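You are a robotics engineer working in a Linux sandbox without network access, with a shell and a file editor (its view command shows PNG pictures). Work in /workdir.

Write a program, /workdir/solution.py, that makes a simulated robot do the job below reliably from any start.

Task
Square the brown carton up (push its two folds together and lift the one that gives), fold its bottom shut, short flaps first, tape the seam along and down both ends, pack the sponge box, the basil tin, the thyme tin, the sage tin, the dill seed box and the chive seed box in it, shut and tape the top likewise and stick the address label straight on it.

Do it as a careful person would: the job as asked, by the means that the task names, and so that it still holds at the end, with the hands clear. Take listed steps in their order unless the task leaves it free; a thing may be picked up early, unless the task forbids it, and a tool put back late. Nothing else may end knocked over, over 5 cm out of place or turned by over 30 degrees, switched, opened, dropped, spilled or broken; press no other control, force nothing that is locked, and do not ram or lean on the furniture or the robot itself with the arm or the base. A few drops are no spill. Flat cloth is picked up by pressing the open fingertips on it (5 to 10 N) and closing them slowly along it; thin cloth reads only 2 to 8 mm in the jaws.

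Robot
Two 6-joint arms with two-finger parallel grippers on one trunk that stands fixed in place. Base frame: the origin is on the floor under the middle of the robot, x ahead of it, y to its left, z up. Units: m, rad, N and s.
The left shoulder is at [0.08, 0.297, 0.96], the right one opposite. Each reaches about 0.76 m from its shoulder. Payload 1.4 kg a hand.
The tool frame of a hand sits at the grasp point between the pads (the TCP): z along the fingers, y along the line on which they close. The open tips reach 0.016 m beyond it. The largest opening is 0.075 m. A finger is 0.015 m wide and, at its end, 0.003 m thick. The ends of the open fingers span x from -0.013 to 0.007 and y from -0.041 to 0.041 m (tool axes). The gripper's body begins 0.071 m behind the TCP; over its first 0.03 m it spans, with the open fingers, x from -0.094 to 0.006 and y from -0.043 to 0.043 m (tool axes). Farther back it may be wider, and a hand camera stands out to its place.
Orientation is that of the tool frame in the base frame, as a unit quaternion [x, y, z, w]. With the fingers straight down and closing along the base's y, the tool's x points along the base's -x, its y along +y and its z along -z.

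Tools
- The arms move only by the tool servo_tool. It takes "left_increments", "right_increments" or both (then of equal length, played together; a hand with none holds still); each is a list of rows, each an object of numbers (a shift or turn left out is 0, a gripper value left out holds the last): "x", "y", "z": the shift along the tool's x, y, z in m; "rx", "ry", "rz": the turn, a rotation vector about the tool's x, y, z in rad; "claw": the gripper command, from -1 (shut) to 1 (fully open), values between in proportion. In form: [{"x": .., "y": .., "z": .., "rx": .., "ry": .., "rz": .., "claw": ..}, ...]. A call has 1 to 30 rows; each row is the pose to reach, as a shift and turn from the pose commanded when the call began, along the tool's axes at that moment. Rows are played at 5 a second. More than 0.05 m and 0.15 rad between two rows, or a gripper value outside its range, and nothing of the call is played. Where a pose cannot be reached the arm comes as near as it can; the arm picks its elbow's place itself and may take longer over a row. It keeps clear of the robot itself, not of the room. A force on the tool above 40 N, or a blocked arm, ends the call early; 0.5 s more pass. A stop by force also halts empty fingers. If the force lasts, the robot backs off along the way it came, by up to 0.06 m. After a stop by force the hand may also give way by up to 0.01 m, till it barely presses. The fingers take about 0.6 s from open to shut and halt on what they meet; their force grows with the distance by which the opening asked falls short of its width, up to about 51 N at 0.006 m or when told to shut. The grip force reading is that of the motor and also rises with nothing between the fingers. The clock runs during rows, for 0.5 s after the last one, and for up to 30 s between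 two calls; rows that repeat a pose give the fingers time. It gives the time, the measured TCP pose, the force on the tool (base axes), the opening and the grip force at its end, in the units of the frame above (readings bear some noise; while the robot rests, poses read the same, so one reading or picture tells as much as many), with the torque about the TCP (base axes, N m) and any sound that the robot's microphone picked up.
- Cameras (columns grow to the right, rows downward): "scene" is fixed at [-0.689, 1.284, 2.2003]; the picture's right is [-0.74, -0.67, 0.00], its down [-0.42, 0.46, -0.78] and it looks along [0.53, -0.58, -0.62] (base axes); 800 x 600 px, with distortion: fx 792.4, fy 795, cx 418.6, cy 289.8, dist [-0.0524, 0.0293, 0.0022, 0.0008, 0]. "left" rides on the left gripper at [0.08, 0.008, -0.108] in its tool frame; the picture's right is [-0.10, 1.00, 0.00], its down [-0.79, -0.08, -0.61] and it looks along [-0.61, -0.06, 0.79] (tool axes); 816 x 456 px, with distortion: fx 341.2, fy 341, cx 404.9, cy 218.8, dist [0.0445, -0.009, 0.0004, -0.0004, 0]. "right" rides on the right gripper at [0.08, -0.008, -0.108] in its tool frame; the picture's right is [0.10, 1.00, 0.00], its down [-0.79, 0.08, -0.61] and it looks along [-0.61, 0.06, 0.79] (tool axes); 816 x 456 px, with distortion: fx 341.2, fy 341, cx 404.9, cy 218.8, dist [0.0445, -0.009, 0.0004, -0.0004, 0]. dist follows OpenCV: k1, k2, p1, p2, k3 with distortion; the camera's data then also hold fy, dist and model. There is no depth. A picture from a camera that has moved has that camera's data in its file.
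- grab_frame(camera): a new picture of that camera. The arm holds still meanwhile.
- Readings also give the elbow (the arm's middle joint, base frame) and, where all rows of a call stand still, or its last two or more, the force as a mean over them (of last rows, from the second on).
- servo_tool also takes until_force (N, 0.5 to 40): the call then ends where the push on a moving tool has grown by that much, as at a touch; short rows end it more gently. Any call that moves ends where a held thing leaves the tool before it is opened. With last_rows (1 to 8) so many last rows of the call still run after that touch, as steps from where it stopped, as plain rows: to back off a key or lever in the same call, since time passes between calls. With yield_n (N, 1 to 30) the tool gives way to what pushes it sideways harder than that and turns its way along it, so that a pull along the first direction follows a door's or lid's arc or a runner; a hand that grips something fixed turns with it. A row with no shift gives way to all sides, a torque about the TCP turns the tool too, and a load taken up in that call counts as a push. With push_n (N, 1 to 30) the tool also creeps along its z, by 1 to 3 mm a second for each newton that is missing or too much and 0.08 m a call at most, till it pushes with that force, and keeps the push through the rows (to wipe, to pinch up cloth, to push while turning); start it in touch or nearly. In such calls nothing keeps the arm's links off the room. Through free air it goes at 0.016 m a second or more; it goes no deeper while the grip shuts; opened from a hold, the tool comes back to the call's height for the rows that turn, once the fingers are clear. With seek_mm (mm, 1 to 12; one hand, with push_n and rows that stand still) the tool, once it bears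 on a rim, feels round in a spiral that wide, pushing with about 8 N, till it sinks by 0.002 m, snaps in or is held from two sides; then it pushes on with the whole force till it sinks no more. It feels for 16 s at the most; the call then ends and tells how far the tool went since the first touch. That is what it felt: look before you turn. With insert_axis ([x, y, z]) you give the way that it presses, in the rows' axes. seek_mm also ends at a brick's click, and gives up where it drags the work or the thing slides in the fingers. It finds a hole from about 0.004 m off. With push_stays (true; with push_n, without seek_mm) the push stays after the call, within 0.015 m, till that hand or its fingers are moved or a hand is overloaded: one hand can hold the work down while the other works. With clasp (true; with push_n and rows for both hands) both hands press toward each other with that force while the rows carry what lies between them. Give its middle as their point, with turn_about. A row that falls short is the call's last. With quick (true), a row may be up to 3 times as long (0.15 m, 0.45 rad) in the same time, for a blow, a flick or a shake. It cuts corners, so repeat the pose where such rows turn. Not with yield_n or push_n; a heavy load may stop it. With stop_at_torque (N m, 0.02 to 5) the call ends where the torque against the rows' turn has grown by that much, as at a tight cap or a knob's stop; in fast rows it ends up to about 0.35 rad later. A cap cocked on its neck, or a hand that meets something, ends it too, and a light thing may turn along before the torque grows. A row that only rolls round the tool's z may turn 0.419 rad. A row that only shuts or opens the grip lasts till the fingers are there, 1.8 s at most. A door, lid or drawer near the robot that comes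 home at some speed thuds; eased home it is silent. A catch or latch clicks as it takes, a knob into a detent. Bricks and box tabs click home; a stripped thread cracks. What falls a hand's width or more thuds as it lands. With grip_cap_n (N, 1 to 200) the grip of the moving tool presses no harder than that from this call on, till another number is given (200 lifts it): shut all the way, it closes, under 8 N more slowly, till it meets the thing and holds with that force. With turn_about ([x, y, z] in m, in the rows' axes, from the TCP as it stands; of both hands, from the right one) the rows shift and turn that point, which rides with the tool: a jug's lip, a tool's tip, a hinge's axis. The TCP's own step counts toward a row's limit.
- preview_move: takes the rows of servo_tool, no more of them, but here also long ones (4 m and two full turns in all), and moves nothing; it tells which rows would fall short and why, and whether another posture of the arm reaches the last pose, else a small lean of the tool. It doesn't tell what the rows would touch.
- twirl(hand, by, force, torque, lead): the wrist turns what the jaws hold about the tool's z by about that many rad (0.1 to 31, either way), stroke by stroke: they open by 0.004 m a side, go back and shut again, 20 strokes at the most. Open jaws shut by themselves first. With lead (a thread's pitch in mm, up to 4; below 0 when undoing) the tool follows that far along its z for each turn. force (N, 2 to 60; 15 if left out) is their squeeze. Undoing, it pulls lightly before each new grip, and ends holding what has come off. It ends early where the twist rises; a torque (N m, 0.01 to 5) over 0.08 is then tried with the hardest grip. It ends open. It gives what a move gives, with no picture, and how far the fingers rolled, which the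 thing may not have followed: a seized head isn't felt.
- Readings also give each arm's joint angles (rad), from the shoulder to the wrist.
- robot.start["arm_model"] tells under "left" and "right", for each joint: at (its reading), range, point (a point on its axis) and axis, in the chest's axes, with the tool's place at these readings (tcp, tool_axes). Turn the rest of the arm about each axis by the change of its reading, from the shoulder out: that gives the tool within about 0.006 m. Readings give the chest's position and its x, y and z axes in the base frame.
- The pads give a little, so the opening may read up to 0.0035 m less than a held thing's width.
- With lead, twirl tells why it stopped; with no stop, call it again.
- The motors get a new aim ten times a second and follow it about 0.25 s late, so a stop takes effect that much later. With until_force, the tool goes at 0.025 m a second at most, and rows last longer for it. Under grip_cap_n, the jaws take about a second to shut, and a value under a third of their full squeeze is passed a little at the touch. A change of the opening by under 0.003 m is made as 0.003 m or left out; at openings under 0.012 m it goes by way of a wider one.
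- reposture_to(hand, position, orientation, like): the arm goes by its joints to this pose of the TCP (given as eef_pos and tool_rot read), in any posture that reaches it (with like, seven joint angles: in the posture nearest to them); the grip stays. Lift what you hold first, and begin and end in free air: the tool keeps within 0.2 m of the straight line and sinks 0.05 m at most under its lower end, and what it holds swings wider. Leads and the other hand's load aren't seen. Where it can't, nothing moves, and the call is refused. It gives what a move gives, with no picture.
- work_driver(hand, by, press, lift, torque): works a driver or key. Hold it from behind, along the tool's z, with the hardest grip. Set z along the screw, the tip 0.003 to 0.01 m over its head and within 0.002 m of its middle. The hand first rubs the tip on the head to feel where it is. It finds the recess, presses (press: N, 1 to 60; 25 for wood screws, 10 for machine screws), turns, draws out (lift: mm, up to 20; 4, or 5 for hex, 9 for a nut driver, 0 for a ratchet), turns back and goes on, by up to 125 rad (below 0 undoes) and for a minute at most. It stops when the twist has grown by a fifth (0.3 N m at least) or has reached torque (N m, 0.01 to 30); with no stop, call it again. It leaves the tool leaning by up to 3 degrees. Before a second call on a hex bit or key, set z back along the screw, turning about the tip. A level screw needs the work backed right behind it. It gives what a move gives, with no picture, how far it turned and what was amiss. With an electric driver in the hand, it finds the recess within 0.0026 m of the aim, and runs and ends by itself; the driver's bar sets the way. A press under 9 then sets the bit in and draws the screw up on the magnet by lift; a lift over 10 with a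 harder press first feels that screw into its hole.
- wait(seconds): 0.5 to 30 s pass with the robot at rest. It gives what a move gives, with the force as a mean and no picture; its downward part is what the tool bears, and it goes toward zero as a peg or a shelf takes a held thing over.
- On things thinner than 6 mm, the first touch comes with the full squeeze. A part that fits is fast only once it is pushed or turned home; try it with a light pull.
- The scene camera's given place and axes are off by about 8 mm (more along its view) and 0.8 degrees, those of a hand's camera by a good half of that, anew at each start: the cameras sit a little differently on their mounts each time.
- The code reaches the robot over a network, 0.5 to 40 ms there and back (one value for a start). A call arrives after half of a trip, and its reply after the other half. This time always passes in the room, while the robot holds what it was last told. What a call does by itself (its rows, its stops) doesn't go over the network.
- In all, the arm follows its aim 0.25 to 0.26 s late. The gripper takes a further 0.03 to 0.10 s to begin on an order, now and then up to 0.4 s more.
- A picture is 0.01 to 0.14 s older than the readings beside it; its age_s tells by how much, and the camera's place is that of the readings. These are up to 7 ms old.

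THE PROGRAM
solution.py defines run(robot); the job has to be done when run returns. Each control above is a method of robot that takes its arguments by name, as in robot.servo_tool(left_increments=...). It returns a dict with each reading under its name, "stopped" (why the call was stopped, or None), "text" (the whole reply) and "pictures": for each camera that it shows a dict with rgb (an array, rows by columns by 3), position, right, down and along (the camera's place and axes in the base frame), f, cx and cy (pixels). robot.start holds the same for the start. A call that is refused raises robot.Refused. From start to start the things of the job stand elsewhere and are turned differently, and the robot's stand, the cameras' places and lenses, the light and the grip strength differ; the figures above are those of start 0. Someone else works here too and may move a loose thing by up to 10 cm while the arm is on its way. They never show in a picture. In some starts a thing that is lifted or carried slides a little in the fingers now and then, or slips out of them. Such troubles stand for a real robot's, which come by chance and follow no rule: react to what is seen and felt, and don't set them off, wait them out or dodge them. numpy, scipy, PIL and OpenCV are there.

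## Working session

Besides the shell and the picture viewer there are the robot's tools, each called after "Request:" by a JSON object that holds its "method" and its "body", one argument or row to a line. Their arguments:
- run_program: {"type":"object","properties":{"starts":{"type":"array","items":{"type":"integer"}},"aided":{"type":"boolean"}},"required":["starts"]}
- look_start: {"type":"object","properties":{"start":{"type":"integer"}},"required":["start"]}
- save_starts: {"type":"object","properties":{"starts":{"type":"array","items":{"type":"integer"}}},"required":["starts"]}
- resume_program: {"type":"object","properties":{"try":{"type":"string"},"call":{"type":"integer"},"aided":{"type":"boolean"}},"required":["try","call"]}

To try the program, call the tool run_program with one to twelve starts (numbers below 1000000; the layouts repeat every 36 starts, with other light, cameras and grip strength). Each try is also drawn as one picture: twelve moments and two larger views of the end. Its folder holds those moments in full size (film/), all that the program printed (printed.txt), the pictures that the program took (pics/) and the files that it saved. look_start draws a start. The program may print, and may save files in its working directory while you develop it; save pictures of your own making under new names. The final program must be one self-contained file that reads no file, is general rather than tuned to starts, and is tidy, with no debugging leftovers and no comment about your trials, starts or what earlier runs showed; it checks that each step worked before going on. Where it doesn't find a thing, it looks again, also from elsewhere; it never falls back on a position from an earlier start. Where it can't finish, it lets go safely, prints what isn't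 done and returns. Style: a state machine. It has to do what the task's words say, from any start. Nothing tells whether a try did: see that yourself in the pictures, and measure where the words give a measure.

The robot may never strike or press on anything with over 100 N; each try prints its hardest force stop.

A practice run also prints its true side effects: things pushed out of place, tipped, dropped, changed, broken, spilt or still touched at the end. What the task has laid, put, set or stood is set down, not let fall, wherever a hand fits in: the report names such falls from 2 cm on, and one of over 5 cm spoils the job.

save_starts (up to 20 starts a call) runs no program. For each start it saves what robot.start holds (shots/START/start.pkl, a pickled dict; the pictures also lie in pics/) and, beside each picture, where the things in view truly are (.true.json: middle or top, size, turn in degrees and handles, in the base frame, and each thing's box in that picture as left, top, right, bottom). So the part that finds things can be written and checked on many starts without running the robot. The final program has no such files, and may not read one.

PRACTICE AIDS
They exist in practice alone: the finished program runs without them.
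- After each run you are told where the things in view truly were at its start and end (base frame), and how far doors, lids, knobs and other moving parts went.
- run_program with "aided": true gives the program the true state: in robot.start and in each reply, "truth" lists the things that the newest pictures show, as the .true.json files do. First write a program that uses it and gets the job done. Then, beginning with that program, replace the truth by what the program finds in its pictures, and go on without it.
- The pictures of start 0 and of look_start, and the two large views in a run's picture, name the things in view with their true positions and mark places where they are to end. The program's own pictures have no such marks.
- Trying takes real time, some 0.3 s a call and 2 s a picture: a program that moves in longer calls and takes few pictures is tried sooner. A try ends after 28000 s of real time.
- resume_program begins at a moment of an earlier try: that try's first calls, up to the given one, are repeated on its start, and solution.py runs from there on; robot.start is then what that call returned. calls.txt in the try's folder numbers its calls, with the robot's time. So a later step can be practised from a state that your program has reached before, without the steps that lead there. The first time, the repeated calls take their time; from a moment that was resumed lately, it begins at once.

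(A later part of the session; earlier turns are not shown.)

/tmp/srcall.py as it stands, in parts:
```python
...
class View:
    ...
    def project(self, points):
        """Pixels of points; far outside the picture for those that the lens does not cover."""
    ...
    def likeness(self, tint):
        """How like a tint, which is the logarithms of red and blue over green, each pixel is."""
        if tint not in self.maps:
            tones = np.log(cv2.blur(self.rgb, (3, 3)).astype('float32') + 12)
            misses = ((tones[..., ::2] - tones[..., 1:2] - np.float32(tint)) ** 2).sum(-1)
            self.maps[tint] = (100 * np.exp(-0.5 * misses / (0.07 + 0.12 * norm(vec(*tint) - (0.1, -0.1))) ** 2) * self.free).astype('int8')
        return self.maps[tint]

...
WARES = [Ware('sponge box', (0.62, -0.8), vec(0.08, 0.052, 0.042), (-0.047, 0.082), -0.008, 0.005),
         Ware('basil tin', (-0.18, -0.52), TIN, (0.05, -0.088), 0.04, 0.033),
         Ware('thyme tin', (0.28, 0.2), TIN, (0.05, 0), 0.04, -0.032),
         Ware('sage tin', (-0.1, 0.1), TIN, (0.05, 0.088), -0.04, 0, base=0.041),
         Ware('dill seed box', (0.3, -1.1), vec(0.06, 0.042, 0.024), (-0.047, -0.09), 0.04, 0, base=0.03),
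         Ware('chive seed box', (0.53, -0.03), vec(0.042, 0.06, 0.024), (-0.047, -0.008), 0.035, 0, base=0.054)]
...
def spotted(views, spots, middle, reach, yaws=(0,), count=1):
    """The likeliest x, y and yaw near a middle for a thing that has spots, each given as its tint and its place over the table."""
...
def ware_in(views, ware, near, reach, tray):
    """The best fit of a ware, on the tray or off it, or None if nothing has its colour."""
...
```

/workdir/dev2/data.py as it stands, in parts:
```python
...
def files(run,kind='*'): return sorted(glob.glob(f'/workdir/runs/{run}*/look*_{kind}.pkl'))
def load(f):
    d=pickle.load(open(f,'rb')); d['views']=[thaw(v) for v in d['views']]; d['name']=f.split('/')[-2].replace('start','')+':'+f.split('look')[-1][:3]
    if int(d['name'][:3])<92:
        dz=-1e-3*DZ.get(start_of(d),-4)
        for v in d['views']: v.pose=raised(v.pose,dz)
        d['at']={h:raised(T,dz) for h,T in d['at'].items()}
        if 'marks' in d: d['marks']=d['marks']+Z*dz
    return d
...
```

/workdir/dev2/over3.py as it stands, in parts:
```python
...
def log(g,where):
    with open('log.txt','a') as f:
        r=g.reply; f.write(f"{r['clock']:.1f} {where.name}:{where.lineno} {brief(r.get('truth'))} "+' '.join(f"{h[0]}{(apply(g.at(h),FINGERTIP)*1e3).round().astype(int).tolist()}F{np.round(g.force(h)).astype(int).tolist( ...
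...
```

View /tmp/m.png

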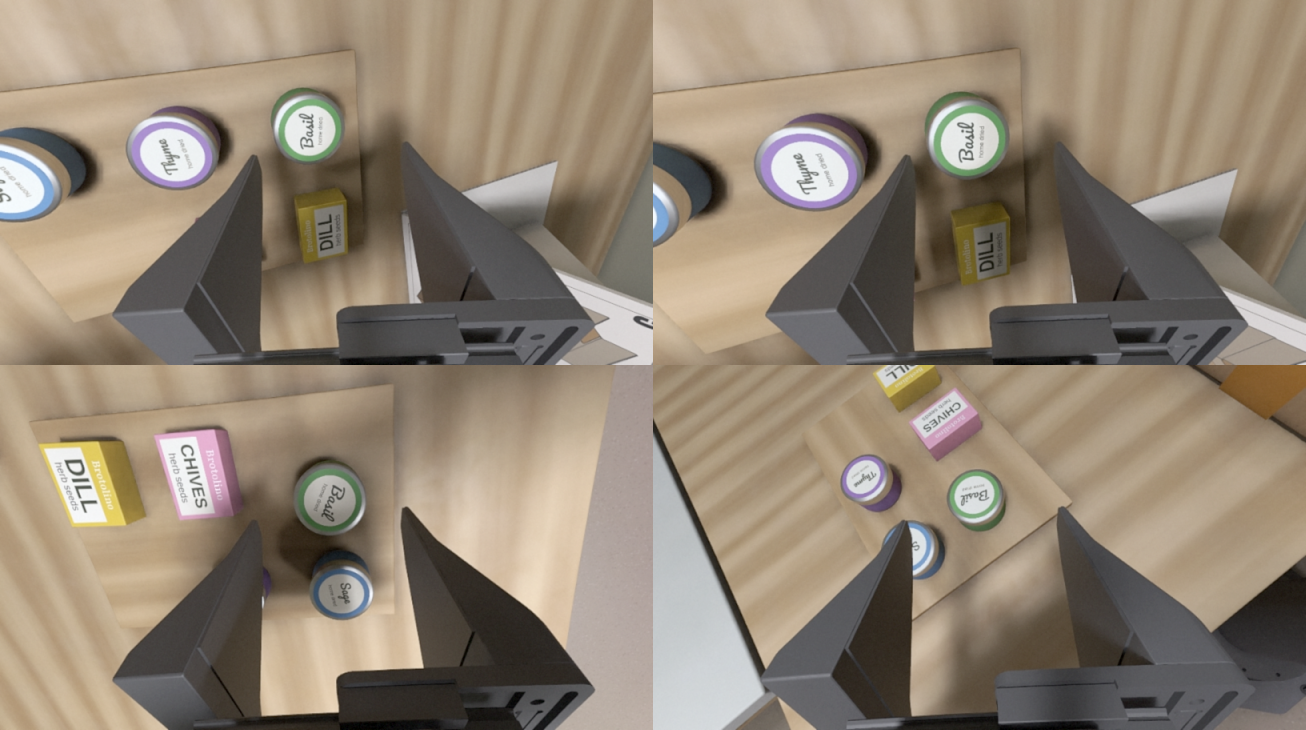

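```bash
cd /workdir && sed -n 1,337p src/e_zmodels.py
```

```text
# ------------------------------------------------------------------ fitting shapes to pictures
# A shape is a list of convex solids and their poses, in a frame that stands on the table.

PRINT = 0.0001  # half the height of a solid that stands for a patch of colour


class Solid:
    """An upright prism: the planes of its faces, and points along its edges with the step from one to the next."""

    def __init__(self, outline, half_height, edged=True):
        self.outline = outline
        low, high = (np.c_[outline, np.full(len(outline), z)] for z in (-half_height, half_height))
        self.planes = np.unique(ConvexHull(np.r_[low, high]).equations.round(6), axis=0)
        points, steps = [], []
        for a, b in zip(np.r_[low, high, low], np.r_[np.roll(low, 1, 0), np.roll(high, 1, 0), high]):
            count = round(norm(b - a) / 0.008) * edged
            points += [a + (b - a) * (k + 0.5) / count for k in range(count)]
            steps += [(b - a) / max(count, 1)] * count
        self.points, self.steps = np.reshape(points, (-1, 3)), np.reshape(steps, (-1, 3))
        self.printed = np.full(len(points), half_height == PRINT)


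@functools.lru_cache(maxsize=None)
def block(x, y, z):
    return Solid(vec((-x, -y), (x, -y), (x, y), (-x, y)), z)


@functools.lru_cache(maxsize=None)
def drum(radius, z):
    angles = np.linspace(0, 2 * np.pi, min(32, int(radius / 0.0008)), endpoint=False)
    return Solid(radius * np.c_[np.cos(angles), np.sin(angles)], z)


def first_hits(shape, eye, rays):
    """At which multiple of its length each ray meets the shape or the table, and the surface's normal there."""
    depth, normals = np.where(rays[:, 2] < 0, (TABLE - 0.001 - eye[2]) / np.minimum(rays[:, 2], -1e-9), 1e9), np.tile(Z, (len(rays), 1))
    for solid, T in shape:
        faces = solid.planes[:, :3] @ T[:3, :3].T
        toward = rays @ faces.T
        crossing = -(faces @ (eye - T[:3, 3]) + solid.planes[:, 3]) / np.where(toward == 0, 1e-12, toward)
        entries = np.where(toward < 0, crossing, -np.inf)
        entry = entries.max(1)
        hit = (entry > 0) & (entry < depth) & (entry < np.where(toward < 0, np.inf, crossing).min(1))
        depth[hit], normals[hit] = entry[hit], faces[entries[hit].argmax(1)]
    return depth, normals


def edge_points(shape):
    """Points on the edges of a shape, and the next point after each."""
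    return np.concatenate([apply(T, [solid.points, solid.points + solid.steps]) for solid, T in shape], axis=1)


def showing(shape, points, printed, view):
    """Which of these edge points a view shows as an edge."""
    eye = view.pose[:3, 3]
    rays = points[0] - eye
    length, aside = norm(rays, axis=1), np.cross(rays, points[1] - points[0])
    aside *= (1.2 / view.lens[0, 0] * length / (norm(aside, axis=1) + 1e-12))[:, None]
    seen = np.flatnonzero((1 - first_hits(shape, eye, rays)[0]) * length < 0.001)
    both = rays[seen] + aside[seen], rays[seen] - aside[seen]
    (depth, normals), (depth2, normals2) = (first_hits(shape, eye, side) for side in both)
    step = ((both[0] * depth[:, None] - both[1] * depth2[:, None]) * normals).sum(1)
    return seen[((normals * normals2).sum(1) < 0.9) | (np.abs(step) > 0.002) | printed[seen]]


def in_picture(view, points):
    """Edge points' pixels, their edges' normals and direction numbers, and the length that each stands for."""
    pixels, ahead = view.project(points)
    along = ahead - pixels
    angle = np.arctan2(along[..., 0], -along[..., 1])
    return (pixels, np.stack([np.cos(angle), np.sin(angle)], -1), np.rint(angle * BINS / np.pi).astype(int) % BINS,
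            np.minimum(norm(along, axis=-1), 12))


def lookup(maps, directions, pixels):
    column, row = (np.clip(np.rint(pixels[..., k]), 0, maps.shape[-1 - k] - 1).astype(int) for k in (0, 1))
    return maps[directions, row, column]


class Fit:
    """A model, which is a function from values to a shape, laid over some views."""

    def __init__(self, model, values, views):
        self.model, self.values, self.views = model, np.array(values, float), views
        shape = model(self.values)
        self.points, self.counts = edge_points(shape), [len(solid.points) for solid, _ in shape]
        printed = np.concatenate([solid.printed for solid, _ in shape])
        self.seen = [showing(shape, self.points, printed, view) for view in views]

    def support(self, points=None, width=1.3):
        """How many pixels of the model's edges the pictures bear out."""
        total, points = 0, self.points if points is None else points
        for view, seen in zip(self.views, self.seen):
            pixels, _, directions, lengths = in_picture(view, points[..., seen, :])
            total += (lookup(view.evidence(width), directions, pixels) * lengths).sum(-1) / 100
        return total

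    def score(self):
        return self.support()

    def extent(self):
        """How many pixels of the model's edges are in sight."""
        sights = [in_picture(view, self.points[:, seen]) for view, seen in zip(self.views, self.seen)]
        return sum(lookup(view.free[None], 0, sight[0]) @ sight[3] for view, sight in zip(self.views, sights))

    @property
    def share(self):
        return self.score / (self.extent + 50)

    @property
    def merit(self):
        """Edges that the pictures should show and don't count against a fit."""
        return self.score - 0.17 * self.extent

    def at(self, values):
        return Fit(self.model, values, self.views)

    def swept(self, reach, turn, count, width=4):
        """The likeliest places within reach for a model whose first values are x, y and yaw."""
        pivot = self.points[0].mean(0) * (1, 1, 0)
        size = norm((self.points[0] - pivot)[:, :2], axis=1).max()
        pitch = 0.0045 * width * np.median([norm(view.pose[:3, 3] - self.points[0].mean(0)) for view in self.views])
        steps = [step * np.arange(-(span // step), span // step + 1) for span, step in ((reach, pitch), (reach, pitch), (turn, 1.4 * pitch / size))]
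        shifts = grid(steps[0], steps[1], [0])
        few = copy.copy(self)
        used = np.unique(np.concatenate([seen[::3] for seen in self.seen]))
        few.seen = [np.flatnonzero(np.isin(used, seen[::3])) for seen in self.seen]
        turned = [(self.points[:, None, used] - pivot) @ Rz(a).T + pivot for a in steps[2]]
        scores = np.stack([few.support(points + shifts[:, None], width) for points in turned], -1).reshape(tuple(map(len, steps)))
        peaks = np.argwhere(scores == maximum_filter(scores, 3))
        fits = []
        for i, j, k in peaks[np.argsort(-scores[tuple(peaks.T)])[:count]]:
            place = Rz(steps[2][k]) @ (vec(*self.values[:2], 0) - pivot) + pivot
            fits.append(self.at([place[0] + steps[0][i], place[1] + steps[1][j], self.values[2] + steps[2][k], *self.values[3:]]))
        return fits

    def only(self, solid):
        """The fit of one of the model's solids."""
        first, count = np.cumsum([0, *self.counts])[solid], self.counts[solid]
        part = copy.copy(self)
        part.seen = [seen[(seen >= first) & (seen < first + count)] for seen in self.seen]
        return part

    def scanned(self, index, choices, margin=0, solid=None):
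        """The fit with one of its values changed to the best of some choices; one far from it must be better by a margin."""
        def changed(choice):
            return self.at(np.r_[self.values[:index], choice, self.values[index + 1:]])

        def worth(choice):
            fit = changed(choice) if solid is None else changed(choice).only(solid)
            return fit.support(width=2) - 0.2 * fit.extent - margin * min(abs(choice - self.values[index]) / rad(15), 1)

        choice = max([self.values[index], *choices], key=worth)
        return changed(max(choice + np.linspace(-0.5, 0.5, 5) * (choices[1] - choices[0]), key=worth))

    def polished(self, sizes, reaches=(7, 4, 3, 2)):
        """Draw the model's edges onto the nearest ones in the pictures; sizes tell how unsure the values are."""
        fit, sizes = self, np.array(sizes, float)
        for reach in reaches:
            moved = np.array([edge_points(self.model(fit.values + 0.01 * change))[0] for change in np.diag(sizes)])
            offsets, slopes, misses, weights = np.arange(-reach, reach + 0.1, 0.5), [], [], []
            for view, seen in zip(fit.views, fit.seen):
                pixels, normals, directions, lengths = in_picture(view, fit.points[:, seen])
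                distance = lookup(view.edge_distance, directions[:, None], pixels[:, None] + offsets[:, None] * normals[:, None])
                pull = (distance <= 2) * np.exp(-2 * (offsets / reach) ** 2)
                pull = pull * (np.abs(offsets - offsets[pull.argmax(1)][:, None]) <= 1)
                misses.append(pull @ offsets / (pull.sum(1) + 1e-9))
                weights.append(lengths / 30 * pull.any(1))
                slopes.append(((view.project(moved[:, seen]) - pixels) * normals).sum(-1).T / 0.01)
            slopes, misses, weights = map(np.concatenate, (slopes, misses, weights))
            change = np.zeros(len(sizes))
            for _ in range(5):
                weighted = slopes.T * weights / (1 + ((misses - slopes @ change) * 3 / reach) ** 2)
                change = np.linalg.solve(weighted @ slopes + np.eye(len(sizes)), weighted @ misses)
            fit = fit.at(fit.values + change * sizes)
        return fit

    def refined(self, sizes):
        """Polish the fit, and see if it has not caught on edges that run close by the right ones."""
        fit = self.polished(sizes)
        return best([fit] + [other.polished(sizes, (3, 2, 2)) for other in fit.swept(0.014, 0, 2, width=1.3)])


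def placed(values):
    """A model's first values are x, y, yaw and how much too high it seems to be."""
    return standing_at(*values[:3], TABLE + values[3])


def best(fits):
    return max(fits, key=lambda fit: fit.merit)


# The carton's body has z along its walls toward its bottom; its turn about y, and its middle's height, in each lie.
CONTENTS = Solid(block(WALL - BOARD, END - BOARD, 1).outline, 0.035, edged=False)
LIES = {Lie.TUBE: (-90, None), Lie.BOTTOM_UP: (0, 0.126), Lie.ON_SIDE: (90, WALL), Lie.UPRIGHT: (180, 0.0525)}


def carton_shape(lie, values):
    """The four upper flaps, the walls and the other flaps, from its place, opening and upper flaps' angles."""
    turn, height = LIES[lie]
    over = (WALL - BOARD) * vec(np.sin(values[4]), -np.cos(values[4]), 0)
    body = placed(values) @ pose((0, over[1], BOARD + over[0]) if lie is Lie.TUBE else Z * height, Ry(rad(turn)))
    along = Y * (END - BOARD)
    ring = [over - along, over + along, along - over, -along - over]
    upper, others = [], []
    for k in (2, 1, 0, 3) if lie is Lie.UPRIGHT else range(4):
        a, b, short = ring[k], ring[(k + 1) % 4], k % 2
        wall = body @ pose((a + b) / 2, Rz(np.arctan2(*(b - a)[1::-1]) - np.pi / 2)) @ pose(X * BOARD / 2)
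        half = (WALL if short else END) - BOARD
        others.append((block(BOARD / 2, half, 0.0505 - short * BOARD), wall))
        for top in (False, True):
            is_upper = top == (lie is Lie.UPRIGHT)
            shut = not top and lie in (Lie.ON_SIDE, Lie.UPRIGHT)
            angle = np.pi / 2 if shut else values[5 + len(upper)] if is_upper else 0
            hinge = wall @ pose(R=Rx(np.pi * top)) @ pose(Z * (0.0505 - short * BOARD), Ry(-angle))
            (upper if is_upper else others).append((block(BOARD / 2, half - 0.002, FLAP / 2), hinge @ pose(Z * FLAP / 2)))
    if lie is Lie.UPRIGHT:
        others.append((CONTENTS, placed(values) @ pose(Z * 0.035)))
    if lie is Lie.ON_SIDE or min(values[5::2]) > SHUT:
        others.append((block(TAPE, END, PRINT), body @ pose(Z * (-0.0525 if lie is Lie.UPRIGHT else 0.0525))))
    return upper + others


def carton_fit(carton, views):
    values = np.r_[carton.place[:2, 3], yaw_of(carton.place), 0, carton.opening, carton.flaps]
    return Fit(functools.partial(carton_shape, carton.lie), values, views)


def carton_of(fit):
    return Carton(standing_at(*fit.values[:2], wrap(fit.values[2])), fit.model.args[0], fit.values[4], fit.values[5:])


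def carton_in(views, guesses, reach):
    """The best fit within reach of the guesses, with the flaps that stand free set as they are seen."""
    def sizes(fit):
        carton = carton_of(fit)
        free = carton.lie in (Lie.BOTTOM_UP, Lie.UPRIGHT) and not carton.shut
        return np.r_[0.01, 0.01, 0.05, 0.002, 0.04, 1e-6 + 0.05 * free * vec(1, carton.gaping, 1, carton.gaping)]

    guesses = [*guesses, *(replace(guess, flaps=SPRUNG) for guess in guesses if guess.shut),
               *(replace(guess, opening=opening) for guess in guesses for opening in rad((2, 15, 30, 55, 85))
                 if guess.lie is Lie.TUBE and abs(opening - guess.opening) > rad(6))]
    fits = [fit for guess in guesses for fit in carton_fit(guess, views).swept(reach, 0.15 + 4 * reach, 4)]
    fit = best(fit.polished(sizes(fit)) for fit in fits)
    carton = carton_of(fit)
    if carton.lie is Lie.TUBE:
        fit = fit.scanned(4, rad(range(2, 130, 4)))
    elif carton.lie is not Lie.ON_SIDE and not carton.shut:
        for flap in (0, 2):
            fit = fit.scanned(5 + flap, rad(range(-12, 70 if carton.flaps[1::2].max() > rad(40) else 25, 6)), 50, flap)
        for flap in (1, 3) if carton_of(fit).gaping else ():
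            fit = fit.scanned(5 + flap, rad(range(-12, 105 if carton.flaps[flap] > rad(30) else 40, 6)), 30, flap)
    return fit.refined(sizes(fit))


def rigid(parts, base=0.0):
    return lambda values: [(solid, raised(placed(values), base) @ T) for solid, T in parts]


def fitted(model, views, starts, reach, turn, sizes=(0.005, 0.005, 0.05, 0.002)):
    """The best fit of a rigid model near some starts, each of them x, y and yaw."""
    return best(fit.polished(sizes) for start in starts for fit in Fit(model, (*start, 0), views).swept(reach, turn, 3))


def spotted(views, spots, middle, reach, yaws=(0,), count=1):
    """The likeliest x, y and yaw near a middle for a thing that has spots, each given as its tint and its place over the table."""
    cell = 0.004
    steps = np.arange(-1, 1, cell / (reach + 0.13)) * (reach + 0.13)
    cells, scores = grid(steps + middle[0], steps + middle[1], [TABLE]), 0
    for tint, place in spots:
        pixels = [view.project(cells + Z * place[2]) for view in views]
        votes = sum(lookup(view.likeness(tint)[None], 0, at) / 100 for view, at in zip(views, pixels))
        sights = sum(lookup(view.free[None], 0, at) for view, at in zip(views, pixels))
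        votes = np.sqrt(cv2.GaussianBlur((votes / (sights + 0.3)).reshape(len(steps), -1), (0, 0), 0.014 / cell))
        scores += np.array([np.roll(votes, -np.rint(Rz(yaw) @ place / cell).astype(int)[:2], (0, 1)) for yaw in yaws])
    scores *= np.hypot(*np.meshgrid(steps, steps)) < reach
    peaks = np.argwhere(scores == maximum_filter(scores, 7))
    peaks = peaks[np.argsort(-scores[tuple(peaks.T)])[:count]]
    return [vec(middle[0] + steps[i], middle[1] + steps[j], yaws[k]) for k, i, j in peaks if scores[k, i, j] > 0.2 * len(spots)]


GREEN = (-0.41, -0.41)
GUN_PARTS = [(drum(0.0545, 0.024), pose((0.034, 0.0095, 0))), (drum(0.038, PRINT), pose((0.034, 0.0095, 0.024))),
             (block(0.063, 0.0105, 0.0135), pose((-0.0925, -0.017, 0.002))), (drum(0.011, 0.024), pose(ROLLER))]
GUN_SPOTS = [(GREEN, vec(0.034, 0.0105, 0.06)), (GREEN, vec(-0.05, -0.017, 0.045)), (GREEN, vec(-0.11, -0.017, 0.045))]
SHEET = block(*LABEL[:2], PRINT)


def gun_in(views, guess, reach, height=0.002):
    yaw = yaw_of(guess)
    starts = [(*guess[:2, 3], yaw), *spotted(views, GUN_SPOTS, guess[:2, 3], reach, yaw + rad(range(-60, 61, 10)), 2)]
    return fitted(rigid(GUN_PARTS, GUN_HEIGHT - TABLE), views, starts, 0.025, 0.2, (0.005, 0.005, 0.05, height))


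def held_in(views, model, starts, sizes):
    """The best fit of a thing in the hand, from the likeliest of some values."""
    fits = sorted((Fit(model, values, views) for values in starts), key=lambda fit: -fit.support(width=4))
    return best(fit.polished(sizes, (10, 7, 4, 3, 2)) for fit in fits[:5])


def poster_in(views, marks):
    """The leaflet leans back, and bears most of the marks that stand high over the table."""
    marks = marks[(marks[:, 2] > TABLE + 0.06) & (marks[:, 0] > 0.5)] - TABLE * Z

    def on_plane(yaw):
        local = marks @ Rz(yaw) @ Ry(POSTER_LEAN)
        return local[np.abs(local[:, 0] - np.sort(local[:, 0])[len(local) // 2]) < 0.004]

    if len(marks) < 20:
        raise Trouble('too little was seen of the leaflet')
    yaw = max(rad(range(-40, 41)), key=lambda yaw: len(on_plane(yaw)))
    local = on_plane(yaw)
    foot = Rz(yaw) @ (local[:, 0].mean() / np.cos(POSTER_LEAN), np.percentile(local[:, 1], (2, 98)).mean(), 0)
    model = rigid([(block(0.001, 0.21, 0.15), pose(R=Ry(POSTER_LEAN)) @ pose(Z * 0.15))])
    return fitted(model, views, [(*foot[:2], yaw)], 0.04, 0.03)


def tray_in(views, middle, reach):
    spots = [(ware.tint, vec(*ware.on_tray, 0.009 + 0.25 * ware.size[2])) for ware in WARES]
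    starts = spotted(views, spots, middle, reach, rad(range(-180, 180, 5)))
    if not starts:
        raise Trouble('the goods are not to be seen')
    return fitted(rigid([(block(*TRAY), pose(Z * TRAY[2]))]), views, starts, 0.025, 0.15)


def ware_parts(ware):
    """A ware and the print on its top."""
    middle, top = (pose(Z * ware.size[2] * part) for part in (0.5, 1))
    if ware.round:
        return [(drum(*ware.size[1:] / 2), middle), (drum(0.0178, PRINT), top), (drum(0.0217, PRINT), top)]
    short, long = np.sort(ware.size[:2] / 2)
    return [(block(*ware.size / 2), middle),
            (block(0.885 * long, 0.62 * short, PRINT), top @ pose(R=Rz(np.pi / 2 * ware.size[:2].argmax())) @ pose(Y * 0.24 * short))]
```

```bash
cd /workdir && cat src/e_things.py | sed -n 1,169p; grep -n "def likeness" -B3 -A14 src/d_sight.py
```

```text
# ------------------------------------------------------------------ the things on the table

WALL, END = 0.0785, 0.1135  # half the carton's outer width and length
BOARD, FLAP, HEIGHT = 0.0035, 0.075, 0.1
TAPE, SHUT = 0.024, rad(80)  # half the tape's width; only tape keeps a long flap farther in than this
SPRUNG = rad((52, 90, 52, 90))  # where the folded flaps come to rest
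BOTTOM_UP, UPRIGHT = TABLE + 0.176, TABLE + 0.103  # heights of the upper crease
TRAY_TOP = TABLE + 0.009
TRAY = vec(0.095, 0.135, 0.0045)
POSTER_LEAN = rad(30)

GUN_HEIGHT, HANDLE_WIDTH = TABLE + 0.038, 0.022
ROLLER, GUN_CENTRE, GUN_WEIGHT = vec(0.141, -0.05, 0), vec(0.035, 0, -0.005), vec(0, 0, 2.9)
GUN_SHAPE = np.r_[balls(grid(np.linspace(-0.137, -0.02, 6), [-0.017], [0]), 0.017),
                  balls([(0.04 + 0.03 * np.cos(a), 0.012 + 0.03 * np.sin(a), 0) for a in rad(range(0, 360, 45))], 0.027),
                  balls(grid((0.1, 0.125), [-0.04], [0]), 0.027)]
LABEL = vec(0.057, 0.038, 0)
LABEL_ON_FEEDER = pose((-0.005, -0.137, 0.046))  # from the tape gun's place
LABEL_PLACE = pose((-0.036, 0, 0.003), Rz(np.pi / 2))  # from the middle of the carton's top


@dataclass(eq=False)
class Ware:
    """One of the goods: its size has y where the jaws close; then come its place on the tray and where it goes in the carton."""
    name: str
    tint: tuple
    size: np.ndarray
    on_tray: tuple
    across: float
    along: float
    base: float = 0.0

    @property
    def round(self):
        return self.size[0] == self.size[1]


# The goods lie near the carton's middle, where they leave the short flaps room to be folded well in.
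TIN = vec(0.05, 0.05, 0.032)
WARES = [Ware('sponge box', (0.62, -0.8), vec(0.08, 0.052, 0.042), (-0.047, 0.082), -0.008, 0.005),
         Ware('basil tin', (-0.18, -0.52), TIN, (0.05, -0.088), 0.04, 0.033),
         Ware('thyme tin', (0.28, 0.2), TIN, (0.05, 0), 0.04, -0.032),
         Ware('sage tin', (-0.1, 0.1), TIN, (0.05, 0.088), -0.04, 0, base=0.041),
         Ware('dill seed box', (0.3, -1.1), vec(0.06, 0.042, 0.024), (-0.047, -0.09), 0.04, 0, base=0.03),
         Ware('chive seed box', (0.53, -0.03), vec(0.042, 0.06, 0.024), (-0.047, -0.008), 0.035, 0, base=0.054)]


def standing_at(x, y, yaw, z=TABLE):
    return pose((x, y, z), Rz(yaw))


def under(T, z):
    """Where a thing comes to stand if it drops from T."""
    return standing_at(T[0, 3], T[1, 3], yaw_of(T), z)


def gun_boxes(T):
    return {'gun roll': (T @ pose((0.04, 0.012, 0)), vec(0.05, 0.05, 0.029)),
            'gun nose': (T @ pose((0.11, -0.035, 0)), vec(0.045, 0.03, 0.029)),
            'gun handle': (T @ pose((-0.08, -0.017, 0)), vec(0.073, 0.013, 0.018))}


class Lie(Enum):
    """How the carton rests on the table."""
    TUBE = 'on a long wall, open at both ends'
    BOTTOM_UP = 'bottom up'
    ON_SIDE = 'on a long wall, with its bottom shut'
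    UPRIGHT = 'upright'


@dataclass
class Carton:
    """The carton's place on the table, how far it is opened, and how far its upper flaps are folded in."""
    place: np.ndarray
    lie: Lie = Lie.TUBE
    opening: float = rad(2)
    flaps: np.ndarray = field(default_factory=lambda: np.zeros(4))  # far, left, near, right

    @property
    def gaping(self):
        return self.flaps[::2].max() < rad(40)

    @property
    def shut(self):
        return self.flaps[::2].min() > SHUT

    @property
    def crease(self):
        return raised(self.place, (BOTTOM_UP if self.lie is Lie.BOTTOM_UP else UPRIGHT) - TABLE)

    @property
    def bounds(self):
        """The lowest and highest corner of a box round it, in the frame of its place."""
        reach = HEIGHT / 2 + FLAP
        if self.lie is Lie.TUBE:
            over, up = 0.152 * np.cos(self.opening), 0.152 * np.sin(self.opening)
            return vec(-reach, -END - max(over, 0), 0), vec(reach, END - min(over, 0), up + 2 * BOARD)
        if self.lie is Lie.ON_SIDE:
            return vec(-reach, -END, 0), vec(HEIGHT / 2 + BOARD, END, 2 * WALL)
        return vec(-WALL, -END, 0), vec(WALL, END, self.crease[2, 3] - TABLE + max(FLAP * np.cos(self.flaps.min()), BOARD))

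    @property
    def box(self):
        """A box round it, with room for flaps that lean out."""
        low, high = self.bounds
        out = FLAP * np.sin(np.maximum(-self.flaps.reshape(2, 2).min(0), 0))
        return self.place @ pose((low + high) / 2), (high - low) / 2 + (*out, 0)


class Bench:
    """What is known of the things on the table, kept as the rig's obstacles."""

    def __init__(self, rig):
        self.obstacles = rig.obstacles
        self.marks = np.zeros((0, 2))
        self.station = self.gun = self.tray = self.carton = None
        self.cartons, self.wares = (), {}

    def stands_on_table(self, T, half):
        self.marks = np.r_[self.marks, apply(T, corners(half))[:, :2]]

    def on_the_table(self, points):
        """How far points lie inside the part of the table that things were seen to stand on."""
        planes = ConvexHull(self.marks).equations
        return -(points[:, :2] @ planes[:, :2].T + planes[:, 2]).max()

    def set_poster(self, foot):
        self.obstacles['poster'] = foot @ pose(R=Ry(POSTER_LEAN)) @ pose((0.1, 0, 0.15)), vec(0.1, 0.215, 0.155)
        self.stands_on_table(foot, (0, 0.21, 0))

    def set_tray(self, T):
        self.tray = raised(T, TRAY[2])
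        self.obstacles['tray'] = self.tray, TRAY
        self.stands_on_table(T, TRAY)
        for ware in WARES:
            self.set_ware(ware, self.tray @ pose((*ware.on_tray, TRAY[2] + ware.size[2] / 2)))

    def set_station(self, T):
        """T is the tape gun's own place, on a board that it shares with the label feeder."""
        self.station = T
        board = T @ pose((0, -0.068, -0.0335)), vec(0.165, 0.135, 0.0045)
        edge = apply(board[0], corners(board[1]))[:, 1].min()
        self.obstacles.update({'board': board, 'feeder': (T @ pose((0.008, -0.137, 0.01)), vec(0.075, 0.06, 0.039)),
                               'wall': (pose((0.5, edge - 0.235, 1.2)), vec(1, 0.2, 1))})
        self.stands_on_table(*board)

    def set_gun(self, T):
        self.gun = T
        self.forget('gun')
        if T is not None:
            self.obstacles.update(gun_boxes(T))

    def set_ware(self, ware, T):
        self.wares[ware.name] = T
        self.forget(ware.name)
        if T is not None:
            self.obstacles[ware.name] = T, ware.size / 2

    def set_carton(self, *cartons):
        """The first is how the carton should be, any others are how it may be."""
        self.carton, self.cartons = cartons[0], cartons
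        self.forget('carton')
        self.obstacles.update({f'carton {k}': carton.box for k, carton in enumerate(cartons)})

    def forget(self, prefix):
        for name in [name for name in self.obstacles if name.startswith(prefix)]:
            del self.obstacles[name]


91-        maps = [cv2.distanceTransform((~(edges & self.free)).astype('uint8'), cv2.DIST_L2, 3) for edges in sharp_edges(self.rgb)]
92-        return np.minimum(4 * np.array(maps), 255).astype('uint8')
93-
94:    def likeness(self, tint):
95-        """How like a tint, which is the logarithms of red and blue over green, each pixel is."""
96-        if tint not in self.maps:
97-            tones = np.log(cv2.blur(self.rgb, (3, 3)).astype('float32') + 12)
98-            misses = ((tones[..., ::2] - tones[..., 1:2] - np.float32(tint)) ** 2).sum(-1)
99-            self.maps[tint] = (100 * np.exp(-0.5 * misses / (0.07 + 0.12 * norm(vec(*tint) - (0.1, -0.1))) ** 2) * self.free).astype('int8')
100-        return self.maps[tint]
101-
102-    def evidence(self, width):
103-        """For each direction, how much nearer than by chance a pixel is to an edge, in hundredths."""
104-        if width not in self.maps:
105-            nearness = (100 * np.exp(-0.5 * (np.arange(256) / 4 / width) ** 2)).astype('float32')
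106-            self.maps[width] = np.array([(near - cv2.blur(near, (51, 51))) * self.free for near in nearness[self.edge_distance]], 'int8')
107-        return self.maps[width]
108-
```

```bash
cd /workdir && cat > /tmp/v2.py <<'E'
from data import *
for f in files('115_start40','ware')[6:14]:
    d=load(f); w=[w for w in WARES if w.name==d['args'][0]][0]; last=d['wares0'][w.name]
    for v in d['views'][:1]:
        sp=spotted([v], [(w.tint, Z * (0.009 + 0.7 * w.size[2]))], last[:2,3], 0.13, count=2)
        fit=ware_in([v],w,last[:2,3],0.13,d['tray']); px=v.project((last[:3,3]+Z*0.016)[None])[0].astype(int)
        ring=v.project(last[:3,3]+Z*0.016+0.02*np.c_[np.cos(np.arange(8)*.785),np.sin(np.arange(8)*.785),np.zeros(8)]).astype(int); c=np.log(v.rgb[ring[:,1],ring[:,0]]+5.).mean(0)
        print(d['name'],last[:3,3],sp,fit and (fit.values,fit.share),c[0]-c[1],c[2]-c[1],w.tint,v.likeness(w.tint)[ring[:,1],ring[:,0]])
E
dev2/py /tmp/v2.py
```

```text
115_40:051 [0.44  0.38  0.765] [] None -0.29619856236336606 -0.36037167901618883 (-0.18, -0.52) [13 11 17 13  3  0 23 17]
115_40:052 [0.4418 0.3826 0.765 ] [] None -0.4378548283496886 -0.5042720994709904 (-0.18, -0.52) [21 24 37 25 20 20 17 20]
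115_40:053 [0.4424 0.3836 0.765 ] [] None -0.3674058028401346 -0.4298617529230362 (-0.18, -0.52) [27 39 20 21 22 25 24 21]
115_40:054 [0.4422 0.3828 0.765 ] [] None -0.4074546157741219 -0.4728720376382709 (-0.18, -0.52) [20 44 34  8 18 23 20 24]
115_40:057 [0.4423 0.3823 0.765 ] [] None -0.386378524542061 -0.40591258589740775 (-0.18, -0.52) [20 17  5 18 19 19 20 14]
115_40:058 [0.4413 0.3815 0.765 ] [] None -0.38330013751220005 -0.41001841893667823 (-0.18, -0.52) [14 20 18 20 19 25 23 23]
115_40:059 [0.4419 0.3819 0.765 ] [] None -0.42418249130073704 -0.45267839480282124 (-0.18, -0.52) [17 19 19 19 18 18 17 18]
115_40:060 [0.442  0.3813 0.765 ] [] None -0.4034489995164643 -0.42596865257989336 (-0.18, -0.52) [20 19 21 19 18 17 21 24]
```

```bash
cd /workdir && awk '$1>=1750 && $1<=1930' runs/115_start42/log.txt | grep -vE ' look:' | sed -E 's/[lrbf][TBW]-?[0-9]+ //g; s/\|gun \[[^]]*\] -?[0-9]+ [0-9]+//g; s/\|carton \[[^]]*\] -?[0-9]+ [0-9]+//g; s/l\[[^]]*\]F\[[^]]*\]w[0-9]+//' | cut -c1-220 | head -50; echo; for r in 115_start41 115_start45 115_start75; do grep -E ' label:|# label' runs/$r/log.txt | sed -E 's/[lrbf][TBW]-?[0-9]+ //g; s/\|gun \[[^]]*\] -?[0-9]+ [0-9]+//g; s/\|carton \[[^]]*\] -?[0-9]+ [0-9]+//g; s/l\[[^]]*\]F\[[^]]*\]w[0-9]+//' | cut -c1-220; done
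```

```text
1751.0 put_gun:2152   |label [0.459, -0.379, 0.824] -87 0  r[392, -264, 763]F[-4, -1, 1]w22
1752.7 release_gun:2158   |label [0.459, -0.379, 0.824] -87 0  r[394, -264, 763]F[0, 0, 1]w50
1754.1 release_gun:2159   |label [0.459, -0.379, 0.824] -87 0  r[396, -264, 832]F[0, 1, -2]w50
1754.1 # gun n1 share 0.55 cpu 1 moved [-3, 0, 0] ERR [2, 1, 1] 
1754.1 # STATE return_gun 1
1754.1 # STATE label 0
1762.4 # label n1 share 0.82 cpu 1  
1771.9 label:2409   |label [0.459, -0.379, 0.824] -87 0  r[381, -380, 885]F[3, 0, -1]w24
1774.9 label:2410   |label [0.459, -0.379, 0.824] -87 0  r[409, -377, 822]F[-3, 0, 2]w24
1776.4 label:2411   |label [0.459, -0.379, 0.828] -87 0  r[409, -377, 828]F[-2, 0, -4]w10
1777.3 label:2412   |label [0.46, -0.379, 0.829] -87 0  r[410, -377, 831]F[-3, 0, -3]w10
1778.4 label:2413   |label [0.467, -0.379, 0.836] -87 0  r[416, -379, 839]F[1, -1, 1]w0 STOP stopped in row 1 (right hand): the force on the tool passed its limit at 40 N (the readings are from after the stop); the comma
1778.4 # TROUBLE a hand met something
1780.5 back_off:538   |label [0.46, -0.38, 0.856] -87 34  r[417, -380, 880]F[0, 1, -4]w0
1788.0 # carton n2 share 0.60 cpu 2 UPRIGHT [0.473 0.019] yaw 11 open 88 [90. 90. 90. 90.] dz 1 vs guess [-2, 0, 0] ERR [-3, 0, 0]  87 [90. 90. 90. 90.] 
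1788.0 # STATE label 1
1804.8 # label n3 share 0.26 cpu 2  TROUBLE
1804.8 # TROUBLE the label is not to be seen
1817.9 # carton n2 share 0.63 cpu 2 UPRIGHT [0.473 0.019] yaw 11 open 88 [90. 90. 90. 90.] dz 1 vs guess [0, -1, 0] ERR [-3, -1, 0]  87 [90. 90. 90. 90.] 
1817.9 # STATE label 2
1833.0 # label n2 share 0.52 cpu 2  
1842.8 label:2409   |label [0.467, -0.256, 0.803] 12 174  r[405, -397, 881]F[-3, 1, 0]w24
1845.8 label:2410   |label [0.467, -0.256, 0.803] 12 174  r[437, -394, 824]F[-4, 0, 2]w24
1847.3 label:2411   |label [0.467, -0.256, 0.803] 12 174  r[431, -393, 821]F[-1, -2, -6]w10
1848.3 label:2412   |label [0.467, -0.256, 0.803] 12 174  r[431, -393, 822]F[-2, -1, -8]w10
1850.0 label:2413   |label [0.468, -0.256, 0.803] 12 174  r[430, -393, 821]F[-5, -1, 0]w8
1855.7 label:2414   |label [0.468, -0.256, 0.803] 12 174  r[457, -394, 973]F[0, -1, -3]w0
1858.6 lay_label:2423  |label [0.468, -0.256, 0.803] 12 174  r[457, -394, 973]F[0, -1, -1]w0
1858.6 # confirm n1 share 0.00 cpu 1  
1863.8 lay_label:2425   |label [0.468, -0.256, 0.803] 12 174  r[438, 0, 991]F[-5, -2, -1]w0
1865.5 lay_label:2426   |label [0.468, -0.256, 0.803] 12 174  r[436, 2, 960]F[0, 0, 2]w0
1865.5 # hanging n1 share 0.18 cpu 1 [ 12.   14.3 -10.6  10.3  51.7] TROUBLE
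1865.5 # TROUBLE the hand missed the label
1877.5 # carton n2 share 0.65 cpu 2 UPRIGHT [0.474 0.02 ] yaw 11 open 88 [90. 90. 90. 90.] dz 1 vs guess [1, 1, 0] ERR [-1, 0, 0]  87 [90. 90. 90. 90.] 
1877.5 # STATE label 3
1892.5 # label n2 share 0.51 cpu 2  
1902.9 label:2409   |label [0.468, -0.256, 0.803] 12 174  r[409, -399, 885]F[2, 0, 1]w24
1905.8 label:2410   |label [0.468, -0.256, 0.803] 12 174  r[437, -395, 823]F[-4, 1, 1]w24
1907.5 label:2411   |label [0.468, -0.256, 0.803] 12 174  r[430, -395, 819]F[0, -1, -1]w10 STOP stopped in row 5 (right hand): the held thing left the tool; the commanded pose is now the measured one
1910.0 label:2412   |label [0.468, -0.256, 0.803] 12 174  r[431, -394, 822]F[-2, -1, -6]w10
1911.7 label:2413   |label [0.468, -0.256, 0.803] 12 174  r[431, -393, 821]F[-5, -1, -1]w8
1917.4 label:2414   |label [0.468, -0.256, 0.803] 12 174  r[459, -393, 973]F[1, 0, -3]w0
1920.4 lay_label:2423  |label [0.468, -0.256, 0.803] 12 174  r[459, -393, 974]F[0, 0, -3]w0
1920.4 # confirm n1 share 0.00 cpu 1  
1925.7 lay_label:2425   |label [0.468, -0.256, 0.803] 12 174  r[438, 6, 991]F[-2, -1, 1]w0
1927.4 lay_label:2426   |label [0.468, -0.256, 0.803] 12 174  r[437, 4, 960]F[0, 1, 1]w0
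1927.4 # hanging n1 share 0.18 cpu 1 [ 12.   13.8 -10.2   0.4  51.8] TROUBLE
1927.4 # TROUBLE the hand missed the label

1891.7 # label n1 share 0.75 cpu 1  
1901.0 label:2409   |label [0.562, -0.358, 0.824] -85 0  r[484, -363, 883]F[2, 0, 1]w24
1904.0 label:2410   |label [0.562, -0.358, 0.824] -85 0  r[516, -360, 825]F[-2, -1, 2]w24
1905.5 label:2411   |label [0.562, -0.358, 0.826] -85 0  r[514, -360, 825]F[-2, -1, -3]w10
1906.5 label:2412   |label [0.562, -0.358, 0.827] -85 0  r[514, -360, 826]F[-4, 0, -2]w10
1908.3 label:2413   |label [0.571, -0.358, 0.836] -85 0  r[523, -361, 839]F[-5, 0, 4]w0
1912.5 label:2414  |label [0.568, -0.356, 0.938] -84 50  r[536, -359, 972]F[0, 0, -3]w0
2013.2 # label n1 share 0.78 cpu 1  
2022.4 label:2409   |label [0.577, -0.497, 0.824] -97 0  r[500, -488, 883]F[3, -1, 0]w24
2025.3 label:2410   |label [0.577, -0.497, 0.824] -97 0  r[530, -493, 826]F[-3, 0, 2]w24
2026.8 label:2411   |label [0.577, -0.497, 0.825] -97 0  r[528, -492, 826]F[-1, -1, -3]w10
2027.7 label:2412   |label [0.577, -0.497, 0.826] -97 0  r[528, -492, 827]F[-2, 0, -3]w10
2029.7 label:2413   |label [0.585, -0.499, 0.836] -97 0  r[537, -494, 840]F[-3, 0, 4]w0
2033.8 label:2414  |label [0.58, -0.495, 0.936] -97 50  r[549, -493, 970]F[1, -1, -3]w0
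2128.2 # label n1 share 0.78 cpu 1  
2137.5 label:2409   |label [0.5, -0.455, 0.824] -86 0  r[422, -459, 886]F[-1, 1, 2]w24
2140.4 label:2410   |label [0.5, -0.455, 0.824] -86 0  r[450, -456, 824]F[-2, 1, 1]w24
2142.1 label:2411   |label [0.5, -0.455, 0.827] -86 0  r[448, -456, 826]F[-2, -2, -4]w10
2143.0 label:2412   |label [0.5, -0.455, 0.827] -86 0  r[448, -456, 827]F[-3, 0, -3]w10
2144.9 label:2413   |label [0.508, -0.455, 0.836] -85 0  r[457, -457, 839]F[-5, 0, 4]w0
2149.1 label:2414   |label [0.504, -0.453, 0.939] -85 50  r[470, -455, 972]F[-1, 0, -3]w0
```

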